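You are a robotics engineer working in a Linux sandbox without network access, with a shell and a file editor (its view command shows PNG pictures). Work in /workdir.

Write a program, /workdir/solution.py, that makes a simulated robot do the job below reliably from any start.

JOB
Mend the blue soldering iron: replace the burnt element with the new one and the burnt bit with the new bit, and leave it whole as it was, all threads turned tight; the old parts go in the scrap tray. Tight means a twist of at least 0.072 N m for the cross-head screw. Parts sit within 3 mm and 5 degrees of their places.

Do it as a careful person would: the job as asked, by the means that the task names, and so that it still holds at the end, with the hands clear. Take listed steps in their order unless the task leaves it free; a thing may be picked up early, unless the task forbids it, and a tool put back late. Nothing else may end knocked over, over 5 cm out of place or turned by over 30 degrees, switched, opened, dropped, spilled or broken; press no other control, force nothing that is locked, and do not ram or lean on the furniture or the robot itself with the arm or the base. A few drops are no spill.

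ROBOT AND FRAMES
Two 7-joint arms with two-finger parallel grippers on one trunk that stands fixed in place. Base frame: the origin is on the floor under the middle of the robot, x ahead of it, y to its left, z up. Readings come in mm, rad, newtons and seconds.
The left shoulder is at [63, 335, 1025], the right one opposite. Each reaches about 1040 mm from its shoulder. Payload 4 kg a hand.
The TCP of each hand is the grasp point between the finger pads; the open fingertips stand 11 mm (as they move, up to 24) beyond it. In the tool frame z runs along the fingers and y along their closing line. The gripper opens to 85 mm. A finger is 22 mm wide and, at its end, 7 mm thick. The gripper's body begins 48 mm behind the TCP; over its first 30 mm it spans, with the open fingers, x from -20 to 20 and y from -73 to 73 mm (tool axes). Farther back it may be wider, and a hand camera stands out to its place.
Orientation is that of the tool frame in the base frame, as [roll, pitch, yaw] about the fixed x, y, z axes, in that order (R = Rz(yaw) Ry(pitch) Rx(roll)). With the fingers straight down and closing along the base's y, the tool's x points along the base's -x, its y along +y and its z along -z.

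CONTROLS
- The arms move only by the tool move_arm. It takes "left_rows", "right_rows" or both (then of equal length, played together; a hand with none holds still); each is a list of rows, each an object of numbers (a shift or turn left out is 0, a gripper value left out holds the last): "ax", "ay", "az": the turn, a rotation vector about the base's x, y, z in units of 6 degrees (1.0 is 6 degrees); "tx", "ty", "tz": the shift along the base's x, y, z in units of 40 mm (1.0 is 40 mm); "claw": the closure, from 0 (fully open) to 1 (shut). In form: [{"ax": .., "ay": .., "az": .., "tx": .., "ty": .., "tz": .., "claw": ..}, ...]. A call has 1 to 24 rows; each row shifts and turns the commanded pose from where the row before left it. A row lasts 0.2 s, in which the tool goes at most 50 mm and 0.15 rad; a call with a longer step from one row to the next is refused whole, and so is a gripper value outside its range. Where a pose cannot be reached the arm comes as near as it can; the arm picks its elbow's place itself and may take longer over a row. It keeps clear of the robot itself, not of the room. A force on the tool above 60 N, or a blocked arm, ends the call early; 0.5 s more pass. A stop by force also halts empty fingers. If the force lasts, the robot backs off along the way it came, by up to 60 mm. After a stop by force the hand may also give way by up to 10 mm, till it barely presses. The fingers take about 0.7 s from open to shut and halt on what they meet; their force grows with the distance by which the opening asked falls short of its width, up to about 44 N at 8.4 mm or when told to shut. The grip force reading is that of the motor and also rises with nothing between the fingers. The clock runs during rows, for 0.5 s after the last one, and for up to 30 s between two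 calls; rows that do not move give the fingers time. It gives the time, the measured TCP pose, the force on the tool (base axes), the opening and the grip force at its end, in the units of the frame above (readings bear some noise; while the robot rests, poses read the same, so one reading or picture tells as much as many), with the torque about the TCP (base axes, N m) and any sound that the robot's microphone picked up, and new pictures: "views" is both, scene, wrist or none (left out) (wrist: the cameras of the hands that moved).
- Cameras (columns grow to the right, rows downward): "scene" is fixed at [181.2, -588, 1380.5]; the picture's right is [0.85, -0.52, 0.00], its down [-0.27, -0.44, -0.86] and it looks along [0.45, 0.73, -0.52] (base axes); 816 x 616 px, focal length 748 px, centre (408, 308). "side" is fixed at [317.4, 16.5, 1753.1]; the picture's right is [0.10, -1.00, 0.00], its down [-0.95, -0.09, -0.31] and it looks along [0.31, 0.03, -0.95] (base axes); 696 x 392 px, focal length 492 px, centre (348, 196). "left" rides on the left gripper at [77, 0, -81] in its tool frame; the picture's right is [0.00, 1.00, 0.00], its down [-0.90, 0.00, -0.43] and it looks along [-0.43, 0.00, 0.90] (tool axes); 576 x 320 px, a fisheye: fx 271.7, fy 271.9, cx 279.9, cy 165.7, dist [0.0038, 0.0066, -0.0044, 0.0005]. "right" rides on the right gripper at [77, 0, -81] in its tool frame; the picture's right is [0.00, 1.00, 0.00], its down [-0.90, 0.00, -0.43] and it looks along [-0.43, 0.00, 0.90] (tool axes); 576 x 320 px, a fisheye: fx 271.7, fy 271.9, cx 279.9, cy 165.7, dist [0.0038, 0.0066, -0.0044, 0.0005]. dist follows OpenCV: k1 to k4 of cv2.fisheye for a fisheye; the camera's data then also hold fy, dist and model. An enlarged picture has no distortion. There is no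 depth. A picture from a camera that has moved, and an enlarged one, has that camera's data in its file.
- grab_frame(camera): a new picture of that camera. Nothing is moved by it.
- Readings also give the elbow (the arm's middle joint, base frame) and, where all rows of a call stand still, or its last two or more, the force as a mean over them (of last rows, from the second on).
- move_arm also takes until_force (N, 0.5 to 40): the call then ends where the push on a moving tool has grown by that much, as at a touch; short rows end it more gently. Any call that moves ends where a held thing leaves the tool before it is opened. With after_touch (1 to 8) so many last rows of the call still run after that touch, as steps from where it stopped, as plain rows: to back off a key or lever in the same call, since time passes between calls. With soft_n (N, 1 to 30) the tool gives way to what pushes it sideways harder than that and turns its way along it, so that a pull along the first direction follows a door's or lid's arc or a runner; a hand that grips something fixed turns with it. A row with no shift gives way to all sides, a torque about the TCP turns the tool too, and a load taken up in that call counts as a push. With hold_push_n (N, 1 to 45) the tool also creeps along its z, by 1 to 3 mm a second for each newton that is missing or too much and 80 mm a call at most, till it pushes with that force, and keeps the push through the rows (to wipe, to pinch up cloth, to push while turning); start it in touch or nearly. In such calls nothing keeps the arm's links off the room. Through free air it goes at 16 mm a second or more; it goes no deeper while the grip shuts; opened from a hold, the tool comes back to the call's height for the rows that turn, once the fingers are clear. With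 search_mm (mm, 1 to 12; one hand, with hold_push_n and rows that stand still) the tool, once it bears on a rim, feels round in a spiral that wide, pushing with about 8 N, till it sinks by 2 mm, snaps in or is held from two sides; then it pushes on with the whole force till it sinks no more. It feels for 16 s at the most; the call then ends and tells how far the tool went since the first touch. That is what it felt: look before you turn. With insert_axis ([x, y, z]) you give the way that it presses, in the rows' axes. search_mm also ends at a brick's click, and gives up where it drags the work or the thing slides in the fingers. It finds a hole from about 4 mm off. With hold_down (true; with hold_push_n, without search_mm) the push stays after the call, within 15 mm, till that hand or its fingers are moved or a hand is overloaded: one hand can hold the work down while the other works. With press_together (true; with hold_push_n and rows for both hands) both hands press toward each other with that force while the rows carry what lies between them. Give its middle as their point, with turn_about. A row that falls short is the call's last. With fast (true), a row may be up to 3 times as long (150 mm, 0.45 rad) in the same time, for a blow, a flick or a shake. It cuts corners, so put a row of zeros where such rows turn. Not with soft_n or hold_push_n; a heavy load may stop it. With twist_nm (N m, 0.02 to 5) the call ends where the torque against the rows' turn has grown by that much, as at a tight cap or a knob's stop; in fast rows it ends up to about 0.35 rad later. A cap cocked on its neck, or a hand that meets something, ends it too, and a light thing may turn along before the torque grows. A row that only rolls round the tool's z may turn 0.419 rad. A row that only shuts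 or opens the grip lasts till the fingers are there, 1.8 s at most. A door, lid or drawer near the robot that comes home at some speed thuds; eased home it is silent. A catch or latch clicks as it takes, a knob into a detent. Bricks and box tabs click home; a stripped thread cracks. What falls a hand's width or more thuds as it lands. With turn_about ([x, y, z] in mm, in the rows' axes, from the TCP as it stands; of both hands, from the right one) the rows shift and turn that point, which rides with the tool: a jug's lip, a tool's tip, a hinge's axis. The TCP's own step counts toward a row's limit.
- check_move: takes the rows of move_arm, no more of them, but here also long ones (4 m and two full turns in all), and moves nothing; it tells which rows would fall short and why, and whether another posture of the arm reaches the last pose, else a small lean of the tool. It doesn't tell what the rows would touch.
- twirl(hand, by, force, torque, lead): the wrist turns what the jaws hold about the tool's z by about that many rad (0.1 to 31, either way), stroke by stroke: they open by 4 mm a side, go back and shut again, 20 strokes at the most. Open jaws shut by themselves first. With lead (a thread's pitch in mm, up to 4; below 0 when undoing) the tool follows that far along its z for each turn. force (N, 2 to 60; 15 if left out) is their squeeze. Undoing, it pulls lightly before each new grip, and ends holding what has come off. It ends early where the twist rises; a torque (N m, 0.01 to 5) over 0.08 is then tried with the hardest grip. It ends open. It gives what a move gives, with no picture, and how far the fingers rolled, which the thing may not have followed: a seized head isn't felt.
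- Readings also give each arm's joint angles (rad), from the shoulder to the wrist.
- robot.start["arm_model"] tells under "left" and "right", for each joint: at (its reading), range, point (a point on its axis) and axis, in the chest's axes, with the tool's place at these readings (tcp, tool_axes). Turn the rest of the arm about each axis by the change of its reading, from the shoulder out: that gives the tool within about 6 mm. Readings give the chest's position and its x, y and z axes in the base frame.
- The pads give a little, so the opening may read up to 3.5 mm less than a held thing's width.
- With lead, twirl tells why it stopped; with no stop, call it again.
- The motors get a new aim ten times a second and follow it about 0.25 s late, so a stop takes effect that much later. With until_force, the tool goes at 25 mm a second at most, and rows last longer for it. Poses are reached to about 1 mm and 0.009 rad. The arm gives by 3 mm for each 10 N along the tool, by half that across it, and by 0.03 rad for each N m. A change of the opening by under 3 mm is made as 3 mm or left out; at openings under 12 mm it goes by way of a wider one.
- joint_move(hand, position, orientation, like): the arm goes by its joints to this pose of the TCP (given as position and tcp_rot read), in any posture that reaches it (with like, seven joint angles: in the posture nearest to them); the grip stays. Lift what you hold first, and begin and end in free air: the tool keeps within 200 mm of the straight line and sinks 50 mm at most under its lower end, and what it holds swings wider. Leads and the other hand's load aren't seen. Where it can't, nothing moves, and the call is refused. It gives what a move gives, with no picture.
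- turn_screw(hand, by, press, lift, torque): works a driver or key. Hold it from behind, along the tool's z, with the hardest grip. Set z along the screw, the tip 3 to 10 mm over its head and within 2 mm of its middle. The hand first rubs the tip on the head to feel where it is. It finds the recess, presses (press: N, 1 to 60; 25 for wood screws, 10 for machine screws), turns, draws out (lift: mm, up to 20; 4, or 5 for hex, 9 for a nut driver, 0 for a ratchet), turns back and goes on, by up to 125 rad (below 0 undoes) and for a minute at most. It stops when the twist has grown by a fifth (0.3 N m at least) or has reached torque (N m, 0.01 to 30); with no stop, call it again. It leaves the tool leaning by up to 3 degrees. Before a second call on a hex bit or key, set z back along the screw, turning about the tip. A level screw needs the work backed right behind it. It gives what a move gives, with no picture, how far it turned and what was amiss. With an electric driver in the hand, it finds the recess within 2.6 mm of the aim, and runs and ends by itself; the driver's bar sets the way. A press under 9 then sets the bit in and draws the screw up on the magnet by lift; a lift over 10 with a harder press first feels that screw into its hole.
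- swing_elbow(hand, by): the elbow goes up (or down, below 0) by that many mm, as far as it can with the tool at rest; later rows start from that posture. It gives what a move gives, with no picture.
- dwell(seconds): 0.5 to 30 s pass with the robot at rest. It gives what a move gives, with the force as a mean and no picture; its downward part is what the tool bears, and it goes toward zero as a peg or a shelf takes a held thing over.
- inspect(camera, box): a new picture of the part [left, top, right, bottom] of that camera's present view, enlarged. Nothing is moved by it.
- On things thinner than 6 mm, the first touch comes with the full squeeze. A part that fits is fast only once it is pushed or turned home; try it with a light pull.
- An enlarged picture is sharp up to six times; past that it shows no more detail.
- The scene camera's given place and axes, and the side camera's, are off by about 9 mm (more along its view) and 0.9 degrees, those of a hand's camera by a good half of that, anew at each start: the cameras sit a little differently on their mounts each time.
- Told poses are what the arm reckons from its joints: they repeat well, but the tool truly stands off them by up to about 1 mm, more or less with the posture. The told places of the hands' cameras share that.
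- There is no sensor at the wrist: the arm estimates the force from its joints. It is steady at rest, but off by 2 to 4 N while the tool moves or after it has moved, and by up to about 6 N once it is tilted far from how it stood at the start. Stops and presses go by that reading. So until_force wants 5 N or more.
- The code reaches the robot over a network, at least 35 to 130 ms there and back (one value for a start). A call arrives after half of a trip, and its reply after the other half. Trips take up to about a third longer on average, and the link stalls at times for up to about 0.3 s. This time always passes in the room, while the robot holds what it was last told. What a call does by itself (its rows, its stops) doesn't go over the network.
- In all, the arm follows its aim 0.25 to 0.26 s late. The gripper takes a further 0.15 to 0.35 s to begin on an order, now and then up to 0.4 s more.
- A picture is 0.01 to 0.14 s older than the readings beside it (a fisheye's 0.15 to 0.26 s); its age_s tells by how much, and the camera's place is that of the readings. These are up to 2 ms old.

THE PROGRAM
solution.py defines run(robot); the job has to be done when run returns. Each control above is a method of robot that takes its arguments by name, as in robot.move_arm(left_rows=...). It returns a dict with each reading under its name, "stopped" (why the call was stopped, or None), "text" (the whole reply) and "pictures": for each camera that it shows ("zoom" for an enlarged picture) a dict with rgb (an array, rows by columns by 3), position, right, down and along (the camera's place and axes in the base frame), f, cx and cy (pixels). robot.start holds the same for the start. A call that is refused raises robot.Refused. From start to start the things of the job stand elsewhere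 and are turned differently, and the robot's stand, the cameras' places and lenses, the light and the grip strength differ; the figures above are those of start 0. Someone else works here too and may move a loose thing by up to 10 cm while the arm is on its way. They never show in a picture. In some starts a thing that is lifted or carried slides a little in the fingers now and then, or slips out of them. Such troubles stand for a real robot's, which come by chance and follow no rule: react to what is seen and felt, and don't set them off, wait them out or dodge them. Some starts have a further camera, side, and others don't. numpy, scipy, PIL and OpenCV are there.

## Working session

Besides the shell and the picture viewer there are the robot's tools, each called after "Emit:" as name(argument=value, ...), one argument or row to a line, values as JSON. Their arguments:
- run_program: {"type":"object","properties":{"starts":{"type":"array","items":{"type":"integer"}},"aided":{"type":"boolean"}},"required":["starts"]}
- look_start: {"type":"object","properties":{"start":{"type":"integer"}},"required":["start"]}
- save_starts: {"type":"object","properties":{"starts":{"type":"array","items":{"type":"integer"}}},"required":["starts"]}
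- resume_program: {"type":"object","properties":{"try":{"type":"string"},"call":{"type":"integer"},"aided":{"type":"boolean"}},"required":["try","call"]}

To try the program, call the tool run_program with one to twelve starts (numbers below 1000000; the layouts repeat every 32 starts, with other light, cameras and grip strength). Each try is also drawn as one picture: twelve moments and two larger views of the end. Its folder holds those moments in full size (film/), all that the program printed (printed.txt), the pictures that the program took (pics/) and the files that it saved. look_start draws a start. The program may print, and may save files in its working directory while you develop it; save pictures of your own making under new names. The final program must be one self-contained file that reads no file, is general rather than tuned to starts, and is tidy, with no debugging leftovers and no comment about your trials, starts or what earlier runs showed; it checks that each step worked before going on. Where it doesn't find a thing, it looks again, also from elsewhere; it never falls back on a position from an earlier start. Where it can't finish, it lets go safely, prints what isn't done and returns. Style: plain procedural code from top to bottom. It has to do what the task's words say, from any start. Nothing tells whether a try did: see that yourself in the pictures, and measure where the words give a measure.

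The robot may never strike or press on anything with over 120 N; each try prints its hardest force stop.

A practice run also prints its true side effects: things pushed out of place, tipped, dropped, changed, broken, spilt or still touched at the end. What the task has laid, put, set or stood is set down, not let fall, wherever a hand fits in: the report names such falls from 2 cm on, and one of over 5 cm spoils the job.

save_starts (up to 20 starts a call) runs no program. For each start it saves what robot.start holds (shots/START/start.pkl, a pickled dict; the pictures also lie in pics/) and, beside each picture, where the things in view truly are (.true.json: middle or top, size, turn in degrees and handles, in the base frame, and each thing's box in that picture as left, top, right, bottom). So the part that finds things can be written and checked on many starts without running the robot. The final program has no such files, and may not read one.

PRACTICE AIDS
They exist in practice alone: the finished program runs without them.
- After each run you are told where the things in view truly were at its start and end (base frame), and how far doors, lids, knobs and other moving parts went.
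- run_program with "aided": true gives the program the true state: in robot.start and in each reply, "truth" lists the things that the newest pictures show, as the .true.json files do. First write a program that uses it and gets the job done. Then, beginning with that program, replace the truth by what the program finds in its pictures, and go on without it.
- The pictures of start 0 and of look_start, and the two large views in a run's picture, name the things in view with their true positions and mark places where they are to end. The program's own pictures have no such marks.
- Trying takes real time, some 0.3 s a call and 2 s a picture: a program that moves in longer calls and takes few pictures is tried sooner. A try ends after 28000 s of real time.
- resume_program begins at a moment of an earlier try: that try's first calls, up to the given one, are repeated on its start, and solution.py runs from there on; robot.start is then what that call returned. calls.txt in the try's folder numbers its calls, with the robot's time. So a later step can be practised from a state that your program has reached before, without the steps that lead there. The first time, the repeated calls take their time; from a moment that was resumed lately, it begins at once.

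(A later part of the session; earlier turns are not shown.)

```bash
cd /workdir && cat src/p3.py src/p4.py
```

```text
# ---------------------------------------------------------------- pictures

MOUNT = np.array([77.0, 0, -81]), about(Y, -25.42) @ about(UP, 90)


def snap(hand, box):
    """An enlarged picture from a hand's camera, taken at rest."""
    time.sleep(0.3)
    picture = call("inspect", camera=hand, box=[int(v) for v in box])["pictures"]["zoom"]
    return {"hand": hand, "tool": pose(hand), "posture": reading(hand, "joint angles"), "opening": width(hand), "box": box,
            "rgb": picture["rgb"], "f": picture["f"], "centre": np.array([picture["cx"], picture["cy"]]) - 0.5}


def look(hand, point, reach):
    """A picture of all that lies within reach of a point."""
    seen = place(invert(join(pose(hand), state["mounts"][hand])), point)
    aside = np.hypot(*seen[:2]) + 1e-6
    middle = 272 * np.arctan2(aside, seen[2]) * seen[:2] / aside + (280, 166)
    half = np.clip(272 * reach / np.linalg.norm(seen), 27, 159)
    middle = np.clip(middle, (half + 90, half), (470 - half, 320 - half))
    return snap(hand, np.r_[middle - half, middle + half])


def camera(view):
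    return join(view["tool"], state["mounts"][view["hand"]])


def project(view, points):
    seen = place(invert(camera(view)), points)
    return seen[..., :2] / np.maximum(seen[..., 2:], 1) * view["f"] + view["centre"]


def on_level(view, pixels, height):
    """Where the rays through pixels come down to a height."""
    eye, facing = camera(view)
    ways = np.concatenate([(pixels - view["centre"]) / view["f"], np.ones_like(pixels[..., :1])], -1) @ facing.T
    return eye + ways * (height - eye[2]) / np.minimum(ways[..., 2:], -0.01)


# ---------------------------------------------------------------- fitting shapes to pictures

@functools.lru_cache(None)
def sample_shape(kind, spacing):
    """Points and tangents on a shape's edges; heights, radii and slopes on its round wall."""
    shape = SHAPES[kind]
    points, tangents, wall = [np.empty((0, 3))], [np.empty((0, 3))], [np.empty((0, 3))]
    for x, y, z, radius in shape.get("rims", []) + (shape.get("details", []) if spacing < 4 else []):
        angles = np.linspace(0, 2 * np.pi, int(6 * radius / spacing + 12 / max(spacing, 2)), endpoint=False)
        out = np.c_[np.cos(angles), np.sin(angles), 0 * angles]
        points.append(out * radius + (x, y, z))
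        tangents.append(np.cross(UP, out))
    for a, b in np.array(shape.get("edges", ()), float):
        points.append(np.linspace(a, b, 2 * int(np.linalg.norm(b - a) / spacing) + 3)[1::2])
        tangents.append(unit(b - a) + 0 * points[-1])
    profile = np.array(shape.get("profile", ()), float)
    for a, b in zip(profile, profile[1:]):
        if b[0] - a[0] > 2.5:
            steps = np.linspace(a, b, 2 * int((b[0] - a[0] + 4) / spacing) + 3)[1::2]
            wall.append(np.c_[steps, np.full(len(steps), (b[1] - a[1]) / (b[0] - a[0]))])
    return np.vstack(points), np.vstack(tangents), np.vstack(wall).T


def outline(view, kind, positions, axes, spacing):
    """For many poses of a shape: the points of its edges and silhouette, their pixels and the lines' normals there."""
    points, tangents, (z, radius, slope) = sample_shape(kind, spacing)
    eye = ((camera(view)[0] - positions)[:, None] @ axes)[:, 0]
    cosine = (radius - slope * (z - eye[:, 2:])) / np.hypot(eye[:, :1], eye[:, 1:2])
    points, tangents = [np.tile(points, (len(eye), 1, 1))], [np.tile(tangents, (len(eye), 1, 1))]
    for sign in (-1, 1):
        angle = np.arctan2(eye[:, 1:2], eye[:, :1]) + sign * np.arccos(np.clip(cosine, -1, 1))
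        out = np.stack([np.cos(angle), np.sin(angle), 0 * angle], -1)
        points.append(out * radius[:, None] + z[:, None] * UP)
        tangents.append((out * slope[:, None] + UP) * (np.abs(cosine) < 0.9)[..., None])
    points = np.concatenate(points, 1) @ np.swapaxes(axes, 1, 2) + positions[:, None]
    pixels = project(view, points)
    along = project(view, points + np.concatenate(tangents, 1) @ np.swapaxes(axes, 1, 2)) - pixels
    return points, pixels, along[..., ::-1] * (1, -1) / (np.linalg.norm(along, axis=-1, keepdims=True) + 1e-6)


def behind_fingers(view, points):
    start = place(invert(view["tool"]), points)
    way = state["mounts"][view["hand"]][0] - start
    tip, half = fingertip(view["opening"]), view["opening"] / 2
    hidden = np.zeros(points.shape[:-1], bool)
    for low, high in (((-11.6, half + 1, tip - 39), (11.6, half + 9, tip - 1)), ((-11.6, half + 8, tip - 39), (11.6, half + 17, tip - 7)),
                      ((-21, half + 1, -90), (21, 76, tip - 39)), ((-38, 0, -120), (38, 45, -55))):
        for mirror in ((1, 1, 1), (1, -1, 1)):
            cuts = (np.array([low, high])[:, None] * mirror - start.reshape(-1, 3)) / (way.reshape(-1, 3) + 1e-9)
            hidden |= (np.maximum(cuts.min(0).max(1), 0) < np.minimum(cuts.max(0).min(1), 1)).reshape(hidden.shape)
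    return hidden


def behind_part(view, points, kind, frame):
    if kind in ("rack", "spares"):
        return (np.abs(place(invert(frame), points)) < (68, 24, 21.5)).all(1)
    if "profile" not in SHAPES[kind]:
        return np.zeros(len(points), bool)
    z, radius = np.array(SHAPES[kind]["profile"], float).T
    start = place(invert(frame), points)
    way = place(invert(frame), camera(view)[0]) - start
    nearest = np.maximum(-(start * way)[:, :2].sum(1) / (way * way)[:, :2].sum(1), 0.003)
    shares = np.c_[(z - start[:, 2:]) / way[:, 2:], nearest]
    limit = np.c_[np.tile(radius, (len(points), 1)), np.interp(start[:, 2] + nearest * way[:, 2], z, radius, 0, 0)]
    out = np.linalg.norm(start[:, None, :2] + shares[..., None] * way[:, None, :2], axis=-1)
    return ((out < limit - 0.3) & (shares > 0.002) & (shares < 1)).any(1)


def sample(image, pixels):
    flat = np.resize(np.clip(pixels, -9, 9999).astype(np.float32), (pixels.size // 2000 + 1, 1000, 2))
    values = cv2.remap(image, flat, None, cv2.INTER_LINEAR).reshape(-1, image.shape[2])
    return values[:pixels.size // 2].reshape(pixels.shape[:-1] + image.shape[2:])


def doubled(normals):
    return np.stack([normals[..., 0] ** 2 - normals[..., 1] ** 2, 2 * normals[..., 0] * normals[..., 1]], -1)


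def blurred(view, blur):
    return cv2.GaussianBlur(view["rgb"].astype(np.float32), (0, 0), float(np.clip(blur, 1, 15)))


def edge_map(view, blur):
    """The direction of the picture's edges as a doubled angle, at a blur of so many pixels."""
    blur = 1.4 ** round(np.log(np.clip(blur, 1, 15)) / np.log(1.4))
    if blur not in view:
        gy, gx = np.gradient(np.sqrt(blurred(view, blur) + 10) * blur, axis=(0, 1))
        view[blur] = np.dstack([(gx * gx - gy * gy).sum(2), 2 * (gx * gy).sum(2)]) / ((gx * gx + gy * gy).sum(2, keepdims=True) + 0.5)
    return view[blur]


def carried(parts, frame):
    """The parts, moved as one body till the first has that pose."""
    return [(parts[0][0], frame)] + [(kind, join(frame, join(invert(parts[0][1]), own))) for kind, own in parts[1:]]


def fit(views, parts, spread, move):
    """Better a move of the parts, so that their outline lies on the edges in the views; gives what refine gives."""
    origin = parts[0][1]
    others = [(kind_of(name), frame) for name, frame in things.items()]
    others += [(kind_of(name), join(pose(hand), grasp)) for hand, (name, grasp) in held.items()]
    others = [(kind, frame) for kind, frame in others if all(kind != k or np.linalg.norm(frame[0] - f[0]) > 25 for k, f in parts)]
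    for reach in np.geomspace(1.5, 0.35, 6):
        frame = join(origin, (move[:3], turn(move[3:])))
        moved = carried(parts, frame)
        rates, offsets, weights, scales, shares = [], [], [], [], []
        for view in views:
            lines = [outline(view, kind, f[0][None], f[1][None], 1.5) for kind, f in moved]
            points, pixels, normals = (np.vstack([line[k][0] for line in lines]) for k in range(3))
            shown = normals.any(1) & (pixels > 5).all(1) & (pixels < np.array(view["rgb"].shape[1::-1]) - 6).all(1)
            if parts[0][0] != "pad":
                shown &= ~behind_fingers(view, points)
            for kind, f in moved + others:
                shown &= ~behind_part(view, points, kind, f)
            points, pixels, normals = points[shown], pixels[shown], normals[shown]
            if len(points) < 8:
                continue
            eye, facing = camera(view)
            zoom = view["f"] / ((points - eye) @ facing[:, 2])
            push = np.c_[normals, -((pixels - view["centre"]) * normals).sum(1) / view["f"]] @ facing.T
            offset, weight = nearest_edges(view, pixels, normals, max(2, reach * zoom.mean()))
            rates.append(np.c_[push @ origin[1], np.cross(points - frame[0], push) @ origin[1]])
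            offsets.append(offset / zoom)
            weights.append(weight)
            scales.append(np.maximum(0.2, 0.8 / zoom))
            shares.append(1 / (np.linalg.norm(pixels[:, None] - pixels, axis=2) < 0.8 * zoom).sum(1))      # lines that overlap count once
        if not rates:
            return origin, 0
        rates, offsets, weights, scales, shares = map(np.concatenate, (rates, offsets, weights, scales, shares))
        step = np.zeros(6)
        for scale in np.geomspace(reach, reach / 4, 5):
            trust = weights / (1 + ((offsets - rates @ step) / np.maximum(scale, scales)) ** 2) ** 2 / (4 * scales) ** 2
            step = np.linalg.solve(rates.T @ (rates * trust[:, None]) + np.diag(spread ** -2), rates.T @ (trust * offsets) - move / spread ** 2)
        move = move + step
    agree = (shares * weights) @ (np.abs(offsets - rates @ step) < 1.5 * scales)
    return join(origin, (move[:3], turn(move[3:]))), agree / max(shares.sum() + 10, 0.25 * len(shown))


def nearest_edges(view, pixels, normals, reach):
    """How far the best edge lies from each pixel along its normal, and how clear it is."""
    image, edges = blurred(view, 1), edge_map(view, 1)
    steps = np.arange(-reach - 1, reach + 1.01, 0.5)
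    across = pixels[:, None] + normals[:, None] * steps[:, None]
    cut = sum(sample(image, across + k * normals[:, None, ::-1] * (1, -1)) for k in (-1.5, 0, 1.5)) / 3
    slope = np.linalg.norm(cut[:, 2:] - cut[:, :-2], axis=2) / np.sqrt(cut[:, 1:-1].mean(2) + 10)
    peak = (slope[:, 1:-1] >= slope[:, 2:]) & (slope[:, 1:-1] > slope[:, :-2])
    merit = np.sqrt(slope[:, 1:-1]) * peak * np.exp(-(steps[2:-2] / reach) ** 2)
    best, each = merit.argmax(1) + 1, np.arange(len(pixels))
    a, b, c = (slope[each, best + k] for k in (-1, 0, 1))
    offset = steps[best + 1] + np.clip(0.25 * (a - c) / np.minimum(a - 2 * b + c, -1e-6), -0.25, 0.25)
    straight = (unit(sample(edges, across[each, best + 1]) + 1e-9) * doubled(normals)).sum(1) > 0.7
    return offset, np.clip(b / 0.8, 0, 1) * peak.any(1) * straight


def rate_poses(views, parts, positions, axes, slack, spacing):
    """How well edges run along the parts' outlines, to within slack, for many poses of the first part."""
    score = np.zeros(len(positions))
    for view in views:
        seen = np.flatnonzero((np.abs(project(view, positions) - 288) < 288 + 1e9 * (len(positions) < 999)).all(1))
        for some in np.array_split(seen, len(seen) // 3000 + 1) if len(seen) else ():
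            edges = edge_map(view, 0.6 * slack * view["f"] / np.linalg.norm(positions[seen[::50]] - camera(view)[0], axis=1).mean())
            for kind, (offset, turned) in carried(parts, (np.zeros(3), np.eye(3))):
                _, pixels, normals = outline(view, kind, positions[some] + axes[some] @ offset, axes[some] @ turned, spacing)
                score[some] += (sample(edges, pixels) * doubled(normals)).sum((1, 2))
    return score


def refine(views, parts, spread):
    """Move parts as one body, by about spread (mm and degrees, in the first part's axes), onto the edges in the views.

    Gives the first part's pose and the share of the visible outline that lies on edges.
    """
    origin, dice = parts[0][1], np.random.default_rng(0)
    spread = np.maximum(spread, 1e-3) * np.repeat([1, np.pi / 180], 3)
    moves, stride = np.zeros((1, 6)), 1.0
    for slack in np.geomspace(max(spread[:3].max() / 2, 0.6), 0.5, 3):
        moves = np.vstack([moves, moves[dice.integers(len(moves), size=500)] + dice.normal(size=(500, 6)) * stride])
        shifts, turns = np.split(moves * spread, 2, 1)
        score = rate_poses(views, parts, place(origin, shifts), origin[1] @ turn(turns), slack, max(3, 2 * slack))
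        moves = moves[np.argsort(0.01 * score.max() * (moves ** 2).sum(1) - score)[:15]]
        stride *= 0.4
    return fit(views, parts, spread, moves[0] * spread)


def rate_colour(views, points, colour, blur):
    """Above 0 where the views mostly show that colour."""
    score = np.zeros(len(points))
    for view in views:
        rgb = sample(blurred(view, blur * view["f"] / np.linalg.norm(points - camera(view)[0], axis=1).mean()), project(view, points))
        off = np.linalg.norm(-np.diff(np.log(rgb + 5)) - COLOURS[colour][:2], axis=1) / COLOURS[colour][2]
        score += np.maximum(1 - off ** 2, -0.3) * (rgb.min(1) > 0) * ~behind_fingers(view, points)
    return score


def changes(before, view):
    """Where a view shows something that an earlier one from the same pose did not, the known things aside."""
    pixels = np.dstack(np.meshgrid(*map(np.arange, view["rgb"].shape[1::-1])))
    earlier = project(before, on_level(view, pixels, state["bench"]))
    now, then = np.log(blurred(view, 1) + 10), np.log(sample(blurred(before, 1), earlier) + 10)
    then += np.median(now - then, (0, 1))
    then += cv2.GaussianBlur(np.clip(now - then, -0.15, 0.15), (0, 0), 10)      # shade and glare
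    slack = np.ones((5, 5))
    new = np.maximum(now - cv2.dilate(then, slack), cv2.erode(then, slack) - now).max(2) > 0.1
    unmoved = [name for name in TOPS.keys() & things.keys() if close(things[name], state["first places"][name], 6, 4)]
    levels = np.array([on_level(view, pixels[2::4, 2::4], state["bench"] + rise) for rise in np.linspace(2, 16, 24) ** 2])
    off_iron = levels - things["iron"][0]
    known = gaps(levels, 0, unmoved + group("iron"), bench=False) < 2
    known |= (np.linalg.norm(off_iron[..., :2], axis=-1) < 34) & (off_iron[..., 2] > -20)
    known = known.any(0) | behind_fingers(view, levels[0]) | (levels[0, ..., 0] < BENCH_EDGE)
    known = cv2.resize(cv2.dilate(known.astype(np.uint8), np.ones((3, 3))), new.shape[::-1])
    return (new & (known == 0) & (earlier > 5).all(2) & (earlier < np.array(new.shape[::-1]) - 6).all(2)).astype(np.uint8)


def rate_change(clue, points):
    """1 for the points that lie where a view, the clue, shows something new, else 0."""
    if not clue:
        return np.ones(points.shape[:-1])
    return sample(np.float32(cv2.dilate(clue["changes"], np.ones((7, 7))))[..., None], project(clue, points))[..., 0]


@functools.lru_cache(None)
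def screw_surface():
    """Points on a screw, about its middle; their normals; and whether they are on the thread."""
    profile = np.array([(0, 0), (0, 2.4), (9.5, 2.4), (9.5, 4.5), (18, 4.5), (19, 3.5), (19, 2.8), (16, 0)])
    out = np.array([heading(degrees) for degrees in range(0, 360, 5)])
    rings = [(z, radius, *unit(b - a)) for a, b in zip(profile, profile[1:])
             for z, radius in np.linspace(a, b, int(3 * np.linalg.norm(b - a)) + 2)]
    z, radius, rise, spread = np.repeat(rings, len(out), 0).T[..., None]
    out = np.tile(out, (len(rings), 1))
    return out * radius + (z - 9.5) * UP, out * rise - spread * UP, ((z < 9.5) & (rise > 0)).ravel()


def screw_image(axes, way):
    """How grey a screw looks from a direction, cast on the level of its middle at a pixel to the mm; and its mask."""
    points, normals, thread = screw_surface()
    points, halfway = points @ axes.T, unit(way + UP) @ axes
    facing = normals @ halfway
    facing[thread] = np.hypot(np.maximum(facing[thread], 0), 0.9 * halfway[2])
    grey = np.clip((facing - 0.6) / 0.3, -0.25, 1) * np.where(thread, 0.72, 1)
    order = np.argsort(points @ way)
    columns, rows = np.clip(2 * (points - np.outer(points[:, 2], way / way[2]))[order, :2] + 41, 0, 81).astype(int).T
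    image = np.zeros((82, 82, 2), np.float32)
    image[rows, columns] = np.c_[grey[order], np.ones_like(grey)]
    image, cover = cv2.split(cv2.resize(cv2.GaussianBlur(image, (0, 0), 1.2), (41, 41), interpolation=cv2.INTER_AREA))
    return image, cv2.dilate((cover > 0.3).astype(np.uint8), cv2.getStructuringElement(cv2.MORPH_ELLIPSE, (9, 9)))


def match_screw(views, grid, free):
    """The likeliest pose of a loose screw on the free places of a grid, and its quality.

    Its edges are too faint to go by: only the faces that mirror the ceiling are grey, the others mirror the bench.
    """
    inner, found = np.s_[20:-20, 20:-20], []
    for tilt, height, yaws in ((0, 9.5, [0]), (180, 9.5, [0]), (90, 4.5, range(0, 360, 6))):
        middles = grid + height * UP
        greys = [np.sqrt(sample(blurred(view, 1), project(view, middles))) @ np.float32((-0.6, 0, 1)) for view in views]
        for axes in (about(UP, yaw) @ about(Y, tilt) for yaw in yaws):
            score = 0
            for view, grey in zip(views, greys):
                image, mask = screw_image(axes, unit(camera(view)[0] - grid.mean((0, 1))))
                match = cv2.matchTemplate(grey, image, cv2.TM_CCOEFF_NORMED, mask=mask)
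                score += np.where(np.abs(match) < 0.99, match, 0) * (free & (grey != 0))[inner]
            found.append((score.max() / len(views) - 0.15, middles[inner].reshape(-1, 3)[score.argmax()], axes))
    quality, middle, axes = max(found, key=lambda each: each[0])
    axes = axes if abs(axes[2, 2]) < 0.7 else about(Y, 180)     # upright, it is gripped low whichever end is up
    return (middle - 9.5 * axes[:, 2], axes), quality


def refine_loose(views, parts, spread):
    """Refine the pose of a thing that rests on the bench, turning it about its middle.

    A lying bit's flanks mirror the bench, so its edges at a coarser blur count for its quality too.
    """
    kind, frame = parts[0]
    body = [("pivot", join(frame, (np.array(SHAPES[kind]["spot"]), np.eye(3)))), *parts]
    pivot, quality = refine(views, body, spread)
    frame = carried(body, pivot)[1][1]
    if kind == "bit":
        coarse = rate_poses(views, parts, frame[0][None], frame[1][None], 2, 2.5)[0] / len(views) / 65
        quality = max(quality, (quality + coarse) / 2)
    return frame, quality


def search(views, parts, middle, reach, clue=None):
    """Find parts, the first of which rests on the bench within reach (x, y) of middle; gives its pose and the fit's quality.

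    Other known things of the same shape are passed over. With a clue, the part has to lie where that shows something new.
    """
    kind, shape = parts[0][0], SHAPES[parts[0][0]]
    spot, grain, found = np.array(shape["spot"], float), shape["grain"], [(None, 0)]
    reach = np.add(reach, 20 * (kind == "screw"))
    grid = np.dstack(np.meshgrid(*[np.arange(m - r, m + r, grain) for m, r in zip(middle, reach)], [state["bench"]]))
    for name in TOPS.keys() & things.keys() if kind in THICKNESS else ():
        offset, half, top = TOPS[name]
        grid[(np.abs(place(invert(things[name]), grid)[..., :2] - offset) < half).all(2), 2] += top
    free = (grid[..., 0] > BENCH_EDGE) & (rate_change(clue, grid + 5 * UP) > 0)
    for name, frame in things.items():
        if kind_of(name) == kind and frame is not parts[0][1]:
            free &= np.linalg.norm((grid - place(frame, spot))[..., :2], axis=2) > min(0.6 * shape["size"], 50)
    if kind == "screw":
        return match_screw(views, grid, free)
    for tilt, height, colour in shape["rests"]:
        if kind == "element" and max(quality for _, quality in found) > 0.65:
            break
        anchors = grid[free] + height * UP
        if colour:
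            score = rate_colour(views, anchors, colour, grain / 3)
            anchors = anchors[np.argsort(-score)[:min(3000, (score > 0).sum())]]
        notch = 100 * grain / shape["size"]
        yaws = np.arange(0, 360, notch / (np.sin(np.radians(tilt)) or 1)) if colour or tilt else (0, 60)
        axes = np.tile([about(UP, yaw) @ about(Y, tilt) for yaw in yaws], (len(anchors), 1, 1))
        positions = np.repeat(anchors, len(yaws), 0) - axes @ spot
        if clue:
            cover = sum(rate_change(clue, positions + z * axes[:, :, 2]) for z in np.linspace(2, 1.1 * spot[2], 10))
            positions, axes = (each[cover >= max(cover.max(initial=0) - 1, 5)] for each in (positions, axes))
        keep = np.argsort(-rate_poses(views, parts, positions, axes, grain, 4 * grain))[:2000]
        positions, axes = positions[keep], axes[keep]
        score = rate_poses(views, parts, positions, axes, 0.8 * grain, grain)
        for _ in range(min(6, len(score))):
            guess = positions[score.argmax()], axes[score.argmax()]
            score[np.linalg.norm(positions - guess[0], axis=1) + 30 * np.linalg.norm(axes - guess[1], axis=(1, 2)) < 5 * grain] = -1e9
            near = sorted(views, key=lambda view: np.abs(project(view, place(guess, spot)) - (288, 230)).max())[:3]
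            spread = (2, grain / 1.5, 5, notch / 2, 4, 0) if tilt else (grain / 1.5, grain / 1.5, 2, 0, 0, 15 if "profile" in shape else 3)
            found.append(refine_loose(near, carried(parts, guess), spread))
            if "edges" in shape:        # it looks much the same from both ends
                found.append(refine(near, carried(parts, spun(found[-1][0], 180)), (1, 1, 1, 0, 0, 1)))
    return max(found, key=lambda each: each[1])
```

```bash
cd /workdir && cat src/p5.py src/p6.py
```

```text
# ---------------------------------------------------------------- calibrating the hands' cameras

def bench_matches(views):
    """Spots of the bench's grain that two views share, as (view, pixels, view, pixels)."""
    sift, found, pairs = cv2.SIFT_create(3000, contrastThreshold=0.005), [], []
    grid = np.dstack(np.meshgrid(np.arange(380, 880.0), np.arange(-650, 650.0), [state["bench"]]))
    for view in views:
        pixels = project(view, grid).astype(np.float32)
        flat = cv2.remap(cv2.cvtColor(view["rgb"], cv2.COLOR_RGB2GRAY), pixels, None, cv2.INTER_LINEAR)
        inside = (pixels > 5).all(2) & (pixels < (570, 350)).all(2)
        keys, marks = sift.detectAndCompute(flat, inside.astype(np.uint8))
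        spots = np.array([key.pt for key in keys]).reshape(-1, 2)
        if len(spots) > 15:
            found.append((view, spots, marks, project(view, np.c_[spots, 0 * spots[:, 0]] + grid[0, 0])))
    for a, b in itertools.combinations(found, 2):
        near = (np.linalg.norm(a[1][:, None] - b[1], axis=2) < 60).astype(np.uint8)
        same = [(m[0].queryIdx, m[0].trainIdx) for m in cv2.BFMatcher().knnMatch(a[2], b[2], 2, mask=near)
                if len(m) == 2 and m[0].distance < 0.7 * m[1].distance]
        if len(same) > 15:
            i, j = np.array(same).T
            good = cv2.findHomography(a[1][i], b[1][j], cv2.RANSAC, 1.0)[1].ravel() > 0
            if good.sum() > 15:
                pairs.append((a[0], a[3][i[good]], b[0], b[3][j[good]]))
    return pairs


def find_pads(view):
    """Where the middle of the finger pads is seen, in the camera's axes, and where it is, in the tool's."""
    middle = np.array([11, 0, fingertip(view["opening"]) - 20.5])
    frame = join(view["tool"], (middle, np.eye(3)))
    parts = [("pad", shifted(frame, frame[1][:, 1] * s * (view["opening"] / 2 + 4.1))) for s in (-1, 1)]
    found, quality = refine([view], parts, (1.5, 1, 3, 0, 0, 0))
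    return place(invert(camera(view)), frame[0] + found[0] - parts[0][1][0]), middle, quality


def calibrate(hand, views, pad_views):
    """Find how the camera sits on the hand, from the bench's grain and the finger pads; gives the bench's height."""
    pairs, pads = bench_matches(views), []
    if len(pairs) < 3:
        raise Failed("the %s camera could not be calibrated" % hand)

    def misfit(x):
        mount = state["mounts"][hand] = MOUNT[0] + x[:3], about(x[3:6], 1) @ MOUNT[1]
        grain = [(on_level(a, p, x[6]) - on_level(b, q, x[6])).ravel() * (200 / (200 + len(p))) for a, p, b, q in pairs]
        fingers = [np.tile(place(mount, seen) - middle, 100) for seen, middle, quality in pads if quality > 0.35]
        return np.concatenate(grain + fingers + [x[:3] / 3])

    x = np.r_[np.zeros(6), state["bench"]]
    for _ in range(3):
        x = least_squares(misfit, x, loss="soft_l1", f_scale=0.5).x
        misfit(x)
        pads[:] = [find_pads(view) for view in pad_views]
    return x[6]


# ---------------------------------------------------------------- finding the things

SCREWS = {"first screw": 180, "second screw": 300, "third screw": 60}       # their bearings on the iron
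# Feet of the parts in their hosts' frames; the iron's origin is the middle of the flange's top.
ELEMENT_SEAT, BIT_SEAT, SPARE_BIT_SEAT = (0, 0, -12.5), (0, 0, 64), (45, 0, 6)
TIGHT, LOOSE = -9.5, -4.5
WORK_AREA = (620, 0), (215, 520)
OVERVIEWS = ((600, 250, 1100, 170, 5), (500, 230, 1080, 170, 30), (470, 70, 1120, 180, 25), (580, 330, 1080, 90, 25),
             (560, 260, 1090, 20, 0))


def upright(point):
    return np.array(point, float), np.eye(3)


def screw_seat(name, height):
    return upright(22 * heading(SCREWS[name]) + height * UP)


def put_on(name, host, seat):
    things[name], hosts[name] = join(things[host], seat), host


def group(name):
    """The names of a thing's host and of all that sits on it, the host first."""
    host = hosts.get(name, name)
    return [host] + [guest for guest in things if hosts.get(guest) == host]


def parts_of(names):
    return [(kind_of(name), things[name]) for name in names]


def middle_of(name):
    return place(things[name], SHAPES[kind_of(name)]["spot"])


def move_group(names, frame):
    things.update(zip(names, [own for _, own in carried(parts_of(names), frame)]))


def overviews(hand, askew=0):
    views = []
    park(other_hand(hand))
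    for x, y, z, side, tilt in OVERVIEWS:
        begin_route(hand, [[(np.array([x, y * SIDE[hand], z], float), tool_axes(side * SIDE[hand] + askew, tilt))]], width(hand))
        views.append(snap(hand, (120, 0, 440, 320)))
    park(hand)
    return views


def survey():
    """Calibrate both cameras and find all the things of the job."""
    views, heights = [], []
    for hand in HANDS:
        own = overviews(hand)
        pad_views = [snap(hand, (130, 180, 430, 320))]
        set_fingers(hand, 8)
        pad_views.append(snap(hand, (230, 180, 330, 280)))
        set_fingers(hand, 85)
        heights.append(calibrate(hand, own, pad_views))
        views += own
    state["bench"], stations[:] = np.mean(heights), views
    guests = {"iron": {"old element": upright(ELEMENT_SEAT), "old bit": upright(BIT_SEAT),
                       **{name: screw_seat(name, TIGHT) for name in SCREWS}},
              "spares": {"new bit": upright(SPARE_BIT_SEAT)}}
    for name in ("iron", "tray", "rack", "spares", "driver", "new element"):
        parts = [(kind_of(name), upright((0, 0, 0)))] + [(kind_of(guest), seat) for guest, seat in guests.get(name, {}).items()]
        frame, quality = search(views, parts, *WORK_AREA)
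        if quality < 0.5:
            views += overviews("left", 25) + overviews("right", 25)
            frame, quality = search(views, parts, *WORK_AREA)
        if quality < 0.45:
            raise Failed("the %s was not found" % name)
        things[name] = frame
        for guest, seat in guests.get(name, {}).items():
            put_on(guest, name, seat)
    record_bench()


def record_bench():
    """Take views of the bench and of the iron's stand from closer by; a dropped part is found by what changes in them."""
    state["first places"] = dict(things)
    for hand in HANDS:
        for spot in (500, 400), (730, 400), (730, 170), (500, 170):
            stations.extend(look_over(hand, np.multiply(spot, (1, SIDE[hand])), 240, 250, [25]))
        for side in (70, 145):
            stations.extend(look_over(hand, things["iron"][0][:2] + 35 * heading(side * SIDE[hand])[:2], 200, 250, [55], side * SIDE[hand]))


def iron_is_bare(view):
    """Whether the iron shows its blue top, with no element on it."""
    points = place(things["iron"], [18 * heading(degrees) for degrees in range(0, 360, 15)])
    return rate_colour([view], points, "blue", 1).sum() > 0


def sight(hand, name, rise=0):
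    """Measure where a thing's host stands now; gives the view if it was seen. On the iron it looks so high up."""
    names = group(name)
    parts, shape = parts_of(names), SHAPES[kind_of(names[0])]
    middle = middle_of(names[0])
    if names[0] == "iron":
        view = look(hand, middle + (10 + rise / 2) * UP, 45 + 0.6 * rise)
        frame, quality = refine([view], parts[:1] if iron_is_bare(view) else parts, (2, 2, 2, 0, 0, 0.7))
    else:
        small, lean = parts[0][0] in SMALL, 2 * (parts[0][1][1][2, 2] < 0.9)
        view = look(hand, middle, shape["size"] + (30 if small else 70))
        near = refine_loose([view], parts, (2, 2, 2, lean, lean, 10 if "profile" in shape else 2))
        far = search([view], parts, middle[:2], [7 if small else 110] * 2)
        frame, quality = far if far[1] > near[1] + 0.05 else near
        if shape is SHAPES["element"] and quality > 0.45:
            frame = refine([view], carried(parts, frame), (0, 0, 0, 0, 0, 30))[0]
        if "edges" in shape and names != ["rack"] and frame[1][:, 0] @ parts[0][1][1][:, 0] < 0:
            frame, quality = refine([view], carried(parts, spun(frame, 180)), (1, 1, 1, 0, 0, 1))
    if quality > 0.45:
        move_group(names, frame)
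    return view if quality > 0.45 else None


def seen_at(view, name):
    """Whether a part is seen where it should sit on its host; its pose is brought up to date."""
    frame, quality = refine([view], parts_of([name]), (0.7, 0.7, 1.5, 0.7, 0.7, 2 if kind_of(name) == "element" else 0))
    seen = quality > 0.3 and not (hosts[name] == "iron" and iron_is_bare(view))
    if seen:
        things[name] = frame
    return seen


def confirm(hand, name, rise=0):
    """Look for a thing where it should be, also from higher up, else search the bench; tell whether it was there."""
    for attempt in range(3):
        if attempt:
            shift_by(hand, 30 * UP - 15 * pose(hand)[1][:, 2], step=10, until_force=10)
        view = sight(hand, name, rise)
        if name not in hosts and kind_of(name) in SMALL:
            return True     # it was found from other sides, and the grip will tell
        if view and (name not in hosts or seen_at(view, name)):
            return True
    lost = name if view else group(name)[0]
    if lost == "iron":
        raise Failed("the iron is not seen")
    hunt(lost, things[lost][0])
    return False


def look_over(hand, spot, height, reach, tilts, toward=180):
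    """Views of all within reach of a spot on the bench, with the wrist toward a bearing, if there is room."""
    target, views = np.array([*spot, state["bench"]]), []
    asides, rises = np.array(list(itertools.product(range(-165, 180, 15), (0, 60, 130)))).T
    park(other_hand(hand))
    for tilt in tilts:
        routes = [[backed((target, tool_axes(toward + aside, tilt)), height + rise)] for aside, rise in zip(asides, rises)]
        eyes = np.array([place(tool, MOUNT[0]) for tool, in routes])
        hidden = np.min([gaps(target + share * (eyes - target), 0) for share in np.linspace(0.3, 0.8, 11)], 0) < 5
        with contextlib.suppress(NoWay):
            begin_route(hand, routes, width(hand), extra=np.abs(asides) / 25 + rises / 60 + 3 * hidden)
            if hand not in held and width(hand) < 80:
                set_fingers(hand, 85)
            views.append(look(hand, target, reach))
    return views


def suspects(shape, place_lost):
    """Look again from the stations, the nearest first; gives the middle, the reach and the view of each new patch."""
    def distance(view):
        return np.linalg.norm(on_level(view, view["centre"], state["bench"])[:2] - place_lost[:2]) + camera(view)[0][2]

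    for station in sorted(stations, key=distance):
        hand, patches = station["hand"], []
        park(other_hand(hand))
        if not travel(hand, station["posture"]) or move_to(hand, station["tool"], until_force=10):
            continue
        if hand not in held and width(hand) < 80:
            set_fingers(hand, 85)
        view = snap(hand, station["box"])
        view["changes"] = changes(station, view)
        count, labels = cv2.connectedComponents(cv2.dilate(view["changes"], np.ones((9, 9))))
        for label in range(1, count):
            points = on_level(view, np.argwhere(labels * view["changes"] == label)[:, ::-1], state["bench"] + 5)[:, :2]
            low, high = points.min(0), points.max(0)
            area = len(points) * (np.linalg.norm(camera(view)[0] - (*low, state["bench"])) / view["f"]) ** 2
            if area > shape["size"] ** 2 / 25 and (np.abs(low + high) / 2 < (980, 640)).all():
                patches.append(((low + high) / 2, np.minimum((high - low) / 2 + 4 * shape["grain"], 130), view))
        yield from sorted(patches, key=lambda patch: np.linalg.norm(patch[0] - place_lost[:2]))


def over_tray(points):
    return (np.abs(place(invert(things["tray"]), points)[..., :2]) < (79, 59)).all()


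def sightings(name, parts, place_lost):
    """Look closely at all that is new on the bench, last at the scrap, and where the thing was; gives what search gives."""
    kind, shape, passed, last = parts[0][0], SHAPES[parts[0][0]], [], []
    tilts = ((25, 55), (10, 45), (35, 62))[state["vain hunts"] % 3]

    def examine(middle, reach, clue):
        views = next((views for other, size, views in passed if (np.abs(middle - other) + reach < size + 12).all()), None)
        if not views:
            toward = bearing(camera(clue)[0][:2] - middle - (30, 0)) if clue else 180
            views = look_over(HANDS[bool(middle[1] < 0)], middle, 170 if kind in SMALL else 270, reach.max() + shape["size"], tilts, toward)
            passed.append((middle, reach, views))
        return search(views, parts, middle, reach, clue if kind in SMALL else None) if views else (None, 0)

    for patch in suspects(shape, place_lost):
        if "tray" not in things or not over_tray((*patch[0], 0)):
            yield examine(*patch)
        elif not name.startswith("new"):
            last.append(patch)
    for patch in last + [(place_lost[:2], np.array([110, 110]), None)] * (kind not in SMALL):
        yield examine(*patch)


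def hunt(name, place_lost=(*WORK_AREA[0], 0)):
    """Find a thing anywhere on the bench."""
    names, best = [name] if name in hosts else group(name), (None, 0.3 if kind_of(name) in SMALL else 0.42)
    last_known = {each: things.pop(each) for each in names if each in things}
    parts = [(kind_of(each), last_known.get(each, upright(place_lost))) for each in names]
    try:
        for found in sightings(name, parts, place_lost):
            best = max(best, found, key=lambda each: each[1])
            if best[1] > 0.5:
                break
    finally:
        things.update(last_known)
    state["vain hunts"] += best[1] <= 0.5       # the next one looks from other sides
    if best[0] is None:
        raise Failed("the %s was not found again" % name)
    hosts.pop(name, None)
    things.update(zip(names, [own for _, own in carried(parts, best[0])]))
    for hand in HANDS:
        park(hand)
```

```bash
cd /workdir && cat src/p7.py
```

```text
# ---------------------------------------------------------------- taking, carrying and setting down

# Grips as (tilt of the tool against the part's axis, height on the part, where that point lies in the tool frame).
GRIPS = {
    ("screw", "standing"): [(74, 11.5, (-11.7, 0, 22.1)), (66, 11.5, (-11.4, 0, 23.6))],
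    ("screw", "lying"): [(90, 11.5, (-11, 0, 21.5))],
    ("bit", "standing"): [(75, 39, (0, 0, 18)), (62, 41, (0, 0, 18))],
    ("bit", "lying"): [(90, 39, (0, 0, 21.5))],
    ("element", "standing"): [(tilt, 32, (0, 0, 15)) for tilt in (70, 58)] + [(80, 65, (0, 0, 15))],
    ("element", "lying"): [(75, 32, (0, 0, 15)), (88, 55, (0, 0, 15))],
    ("driver", "lying"): [(90, 86, (0, 0, 13))],
}
# Holds for a thing that is hard to get at: the height on the part, the gap that the fingers need there,
# their skew against its axis and their roll about it.
HOLDS = {
    "screw": [(14, 9, 0, 0), (9.5, 19, 90, 0)] + [(11, 17, skew, 0) for skew in (-35, 35)],
    "bit": [(39, 8, 0, 0), (12, 8, 0, 0), (31, 62, 90, 0)] + [(z, 22, skew, 0) for z in (39, 12) for skew in (-30, 30)],
    "element": [(z, 18 + skew ** 2 / 60, skew, roll) for skew, roll in ((0, 0), (0, -35), (0, 35), (-30, 0), (30, 0))
                for z in (55, 32, 85)],
    "driver": [(z, gap, 0, roll) for roll in (0, -25, 25) for z, gap in ((86, 27), (35, 33))] + [(125, 6, 0, 0)],
}
OPENING = {"screw": 17, "bit": 22, "element": 40, "driver": 42}
DEEPEST = {"screw": 9.5, "bit": 23, "element": 11, "driver": 0}      # how far a part goes into a hole


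def grip_pose(frame, toward, tilt, height, spot):
    """The tool's pose for a grip on a round part, with the wrist in the direction toward."""
    axes = frame[1] @ tool_axes(bearing(toward @ frame[1]), tilt)
    return place(frame, (0, 0, height)) - axes @ spot, axes


def stands(frame):
    return frame[1][2, 2] > 0.7


def lies(frame):
    return abs(frame[1][2, 2]) < 0.7


def on_iron(frame):
    off = frame[0] - things["iron"][0]
    return np.linalg.norm(off[:2]) < 30 and off[2] > -20


def rise_of(frame):
    """How far over the flange there is something to see, if the work is on the iron."""
    return max((frame[0] - things["iron"][0])[2], 0)


def clear_of_tube(name, frame, tool):
    """A screw on the iron can be reached only from the outside."""
    if kind_of(name) != "screw" or not on_iron(frame):
        return True
    return unit((frame[0] - things["iron"][0])[:2]) @ unit(-tool[1][:2, 2]) > np.cos(np.radians(35))


def ways_to_take(name, grip):
    """Directions for the wrist, and for each the route into the grip and up."""
    frame = things[name]
    towards = [heading(side) for side in range(0, 360, 6)] if stands(frame) else [UP]
    tools = [(toward, grip_pose(frame, toward, *grip)) for toward in towards]
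    tools = [(toward, tool) for toward, tool in tools if clear_of_tube(name, frame, tool)]
    return [toward for toward, _ in tools], [[backed(tool, 55), tool, shifted(tool, 30 * UP)] for _, tool in tools]


def ways_to_set(name, grasp, goals):
    """Numbers and spins of the goals, and for each the route: look-out, before, above, at the goal and away."""
    kind, choices, routes = kind_of(name), [], []
    for number, goal in enumerate(goals):
        spins = range(0, 360, 60 if kind == "element" else 6) if stands(goal) else [bearing(UP @ goal[1]) - bearing(-grasp[1][2])]
        for spin in spins:
            tool = join(spun(goal, spin), invert(grasp))
            if clear_of_tube(name, goal, tool):
                above = shifted(tool, (DEEPEST[kind] + 14 if stands(goal) else 100) * UP)
                before = look_out = shifted(above, -70 * stands(goal) * unit(tool[1][:, 2] * (1, 1, 0)))
                if on_iron(goal):
                    look_out = things["iron"][0] - tool[1] @ (-10, 55 * (kind == "element"), 125), tool[1]
                choices.append((number, spin))
                routes.append([look_out, before, above, tool, backed(tool, 55)])
    return choices, routes


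def choose_grip(name, goals, hands):
    """The cost, hand and grip that do best for taking the thing and setting it at one of the goals, and the posture there."""
    kind, rated = kind_of(name), []
    for hand in hands:
        for rank, grip in enumerate(GRIPS[kind, "standing" if stands(things[name]) else "lying"]):
            routes = ways_to_take(name, grip)[1]
            costs, postures = rate_routes(hand, routes, OPENING[kind], [name])
            cost, posture = costs.min() + 15 * (costs.min() > 10), None
            if goals and cost <= 10:
                routes = ways_to_set(name, join(invert(routes[0][1]), things[name]), goals)[1]
                costs, postures = rate_routes(hand, routes, OPENING[kind], [name], postures[costs.argmin()])
                cost, posture = cost + costs.min(), postures[costs.argmin()]
            rated.append((cost + 0.4 * rank, hand, grip, posture))
    return min(rated, key=lambda each: each[0])


def see_grasp(hand, view=None, spread=(1.5, 0.3, 1.5, 0.3, 2, 0.3)):
    """Measure how the held thing lies between the fingers; spread is in the tool's axes. Tell whether it was seen."""
    name, grasp = held[hand]
    shape = SHAPES[kind_of(name)]
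    view = view or look(hand, place(join(pose(hand), grasp), shape["spot"]), shape["size"] + 15)
    tool = pose(hand)
    parts = [("pivot", join(tool, upright((0, 0, 16)))), (kind_of(name), join(tool, grasp))]
    near, far = refine([view], parts, spread), refine([view], parts, 2.5 * np.array(spread))
    frame, quality = far if far[1] > near[1] + 0.08 else near
    if quality > 0.3:
        frame = carried(parts, frame)[1][1]
        if kind_of(name) == "element":
            frame = refine([view], [("element", frame)], (0, 0, 0, 0, 0, 6))[0]
        held[hand] = name, join(invert(tool), frame)
    return quality > 0.3


def back_off(hand, opening, distance):
    set_fingers(hand, opening)
    move_to(hand, backed(pose(hand), distance), step=15)


def grip_and_lift(hand, name, tool, spot, thinnest, thickest):
    """Move into the grip, shut the fingers and lift; tell whether the thing came along, else back off."""
    kind, opening = kind_of(name), width(hand)
    stopped = move_to(hand, backed(tool, 30)) or move_to(hand, backed(tool, 3), step=5, until_force=8)
    if not stopped:
        settle(hand, spot, place(tool, spot), 0.7, 3)
        if kind in SMALL and lies(things[name]):     # a thin part is gripped with the fingertips on the bench
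            shift_by(hand, -4 * UP, step=2, until_force=6)
        set_fingers(hand, 0)
    if stopped or not thinnest < width(hand) < thickest:
        empty = width(hand) < 3
        back_off(hand, opening, 55)
        if empty or kind in SMALL and name not in hosts:
            hunt(name, middle_of(name))
        return False
    frame, host = things.pop(name), hosts.pop(name, None)
    homes.setdefault(name, frame)
    sideways = (place(tool, spot) - place(pose(hand), spot)) @ tool[1][:, 1]
    held[hand] = name, shifted(join(invert(pose(hand)), frame), -sideways * Y)
    if shift_by(hand, (DEEPEST[kind] + 12) * UP, step=4, until_force=15 if kind == "screw" else 40):
        del held[hand]
        things[name] = frame
        hosts.update({name: host} if host else {})
        back_off(hand, opening, 55)
        raise Failed("the %s does not come off" % name)
    return True


def loose_grip(name, hold, side, tilt):
    """A grip with the pads' lowest corner: the tool's pose and the spot in its frame; side counts from a lying part's axis."""
    (height, gap, skew, roll), frame = hold, things[name]
    axes = tool_axes(side + lies(frame) * (bearing(frame[1][:, 2]) + skew), tilt)
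    inset = (min(THICKNESS[kind_of(name)] / 2, 9) - 1) / np.abs(axes[2]).sum()
    spot, axes = np.array([inset - 11, 0, fingertip(gap) - inset]), about(frame[1][:, 2], roll) @ axes
    return (place(frame, (0, 0, height)) - axes @ spot, axes), spot


def set_in_the_open(hand, spot, tilt):
    """Set the held thing down on a free place where it can be taken well; it is held at that spot of the tool frame."""
    name, grasp = held[hand]
    kind, options = kind_of(name), []
    body = place(grasp, np.linspace(0, SHAPES[kind]["profile"][-1][0], 9)[:, None] * UP)
    for x, y, side in itertools.product((480, 520, 560), range(-300, 301, 40), range(0, 360, 45)):
        axes = tool_axes(side, tilt)
        tool = np.array([x, y, state["bench"] + 12]) - axes @ spot, axes
        points = place(tool, body)
        room = min(gaps(points, 0, bench=False).min(), points[:, 0].min() - BENCH_EDGE + 10, 90)
        options.append((0.005 * abs(y) + 0.1 * (90 - room) + state["dice"].uniform(0, 2), tool))
    costs, tools = zip(*sorted(options, key=lambda each: each[0])[:60])
    grips = [grip_pose(shifted(join(tool, grasp), 20 * UP), UP, *GRIPS[kind, "lying"][0]) for tool in tools]
    costs += np.min([rate_routes(each, [[grip] for grip in grips], OPENING[kind] + 20)[0] for each in HANDS], 0).clip(0, 10)
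    tool = tools[begin_route(hand, [[shifted(tool, 80 * UP), tool] for tool in tools], width(hand) + 12, extra=costs)]
    shift_by(hand, -110 * UP, step=3, until_force=6)
    del held[hand]
    back_off(hand, width(hand) + 12, 90)
    hunt(name, place(tool, spot))


def lay_in_the_open(name):
    """Move a thing that is hard to get at to a free place, gripping it from whatever side there is room."""
    holds, sides, rated = HOLDS[kind_of(name)], list(itertools.product((0, 180), (0, 25, 45, 62))), []
    if not lies(things[name]):
        holds, sides = holds[:1], list(itertools.product(range(0, 360, 15), (45, 62)))
    for hand, (rank, hold) in itertools.product(HANDS, enumerate(holds)):
        tools = [loose_grip(name, hold, *side)[0] for side in sides]
        routes = [[backed(tool, 55), tool, shifted(tool, 30 * UP)] for tool in tools]
        cost = rate_routes(hand, routes, hold[1] + 10, [name])[0].min()
        rated.append((cost + 2 * rank / len(holds) + state["dice"].uniform(0, 1.5), hand, hold, routes))
    _, hand, hold, routes = min(rated, key=lambda each: each[0])
    park(other_hand(hand))
    set_fingers(hand, hold[1] + 10)
    best = begin_route(hand, routes, hold[1] + 10, [name])
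    if confirm(hand, name):
        (tool, spot), tilt = loose_grip(name, hold, *sides[best]), sides[best][1] * lies(things[name])
        thinnest = max(min(hold[1], THICKNESS[kind_of(name)]) - 4, 3)
        if close(tool, routes[best][1], 5, 10) and grip_and_lift(hand, name, tool, spot, thinnest, hold[1] + 3):
            set_in_the_open(hand, spot, tilt)


def take(name, goals=(), hands=HANDS):
    """Grip a thing and lift it clear; gives the hand, or None if the thing turned out to be elsewhere."""
    kind = kind_of(name)
    for misses in range(9):
        cost, hand, grip, posture = choose_grip(name, goals, hands)
        loose = name not in hosts
        if cost > 15 and hosts.get(name) != "iron" or loose and (misses % 4 == 3 or kind == "screw" and not lies(things[name])):
            lay_in_the_open(name)
            continue
        park(other_hand(hand))
        set_fingers(hand, OPENING[kind])
        towards, routes = ways_to_take(name, grip)
        best = begin_route(hand, routes, OPENING[kind], [name], near=posture)
        if not confirm(hand, name, rise_of(things[name])):
            return None
        tool, widths = grip_pose(things[name], towards[best], *grip), THICKNESS[kind] + np.array([-2.5, 2.5])
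        if close(tool, routes[best][1], 10, 7) and grip_and_lift(hand, name, tool, grip[2], *widths):
            return hand
    raise Failed("the %s could not be taken" % name)


def lower_into(hand, goal, depth):
    """Put the held part's foot into a hole of that depth, trying a little to each side if it lands on the rim."""
    foot, axes = held[hand][1][0], pose(hand)[1]
    forward, across = unit(axes[:, 2] * (1, 1, 0)), axes[:, 1]
    for off in (0, 1.3 * forward, -1.3 * forward, 1.3 * across, -1.3 * across):
        mouth = goal[0] + depth * UP + off
        for height in (8, 5):
            shift_by(hand, mouth + height * UP - place(pose(hand), foot))
        settle(hand, foot, mouth + 2.5 * UP, 0.6, 3)
        shift_by(hand, -(depth + 6) * UP, step=2, until_force=6)
        short = (place(pose(hand), foot) - goal[0])[2]
        if 1 < short < depth - 3:
            shift_by(hand, -(short + 4) * UP, step=2, until_force=12, soft_n=3)
            short = (place(pose(hand), foot) - goal[0])[2]
        if short < max(2.4, depth / 3):
            return True
        shift_by(hand, (depth - short + 10) * UP, step=4)
    return False


def deliver(hand, host, seats, depth=0):
    """Set the held thing on one of the seats, given in the host's frame, and let go; depth is that of a seat's hole."""
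    name = held[hand][0]
    kind = kind_of(name)
    for _ in range(6):
        goals = [join(things[host], seat) if host else seat for seat in seats]
        choices, routes = ways_to_set(name, held[hand][1], goals)
        best = begin_route(hand, routes, width(hand))
        (number, spin), (_, before, _, planned, _) = choices[best], routes[best]
        if host and not confirm(hand, host, rise_of(goals[number])):
            continue
        see_grasp(hand)
        goal = spun(join(things[host], seats[number]) if host else seats[number], spin)
        tool = join(goal, invert(held[hand][1]))
        if not close(tool, planned, 10, 2.5):
            continue
        if depth:
            move_to(hand, before)
            done = not move_to(hand, shifted(tool, (DEEPEST[kind] + 14) * UP), until_force=10) and lower_into(hand, goal, depth)
        else:
            move_to(hand, shifted(tool, 15 * UP), until_force=10)
            shift_by(hand, -35 * UP, step=3, until_force=6)
            done = (pose(hand)[0] - tool[0])[2] < 6
        if done:
            del held[hand]
            things[name] = goal
            hosts.update({name: host} if depth else {})
            back_off(hand, OPENING[kind], 55 if depth else 90)
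            return
        shift_by(hand, 15 * UP)
    raise Failed("the %s could not be set down" % name)
```

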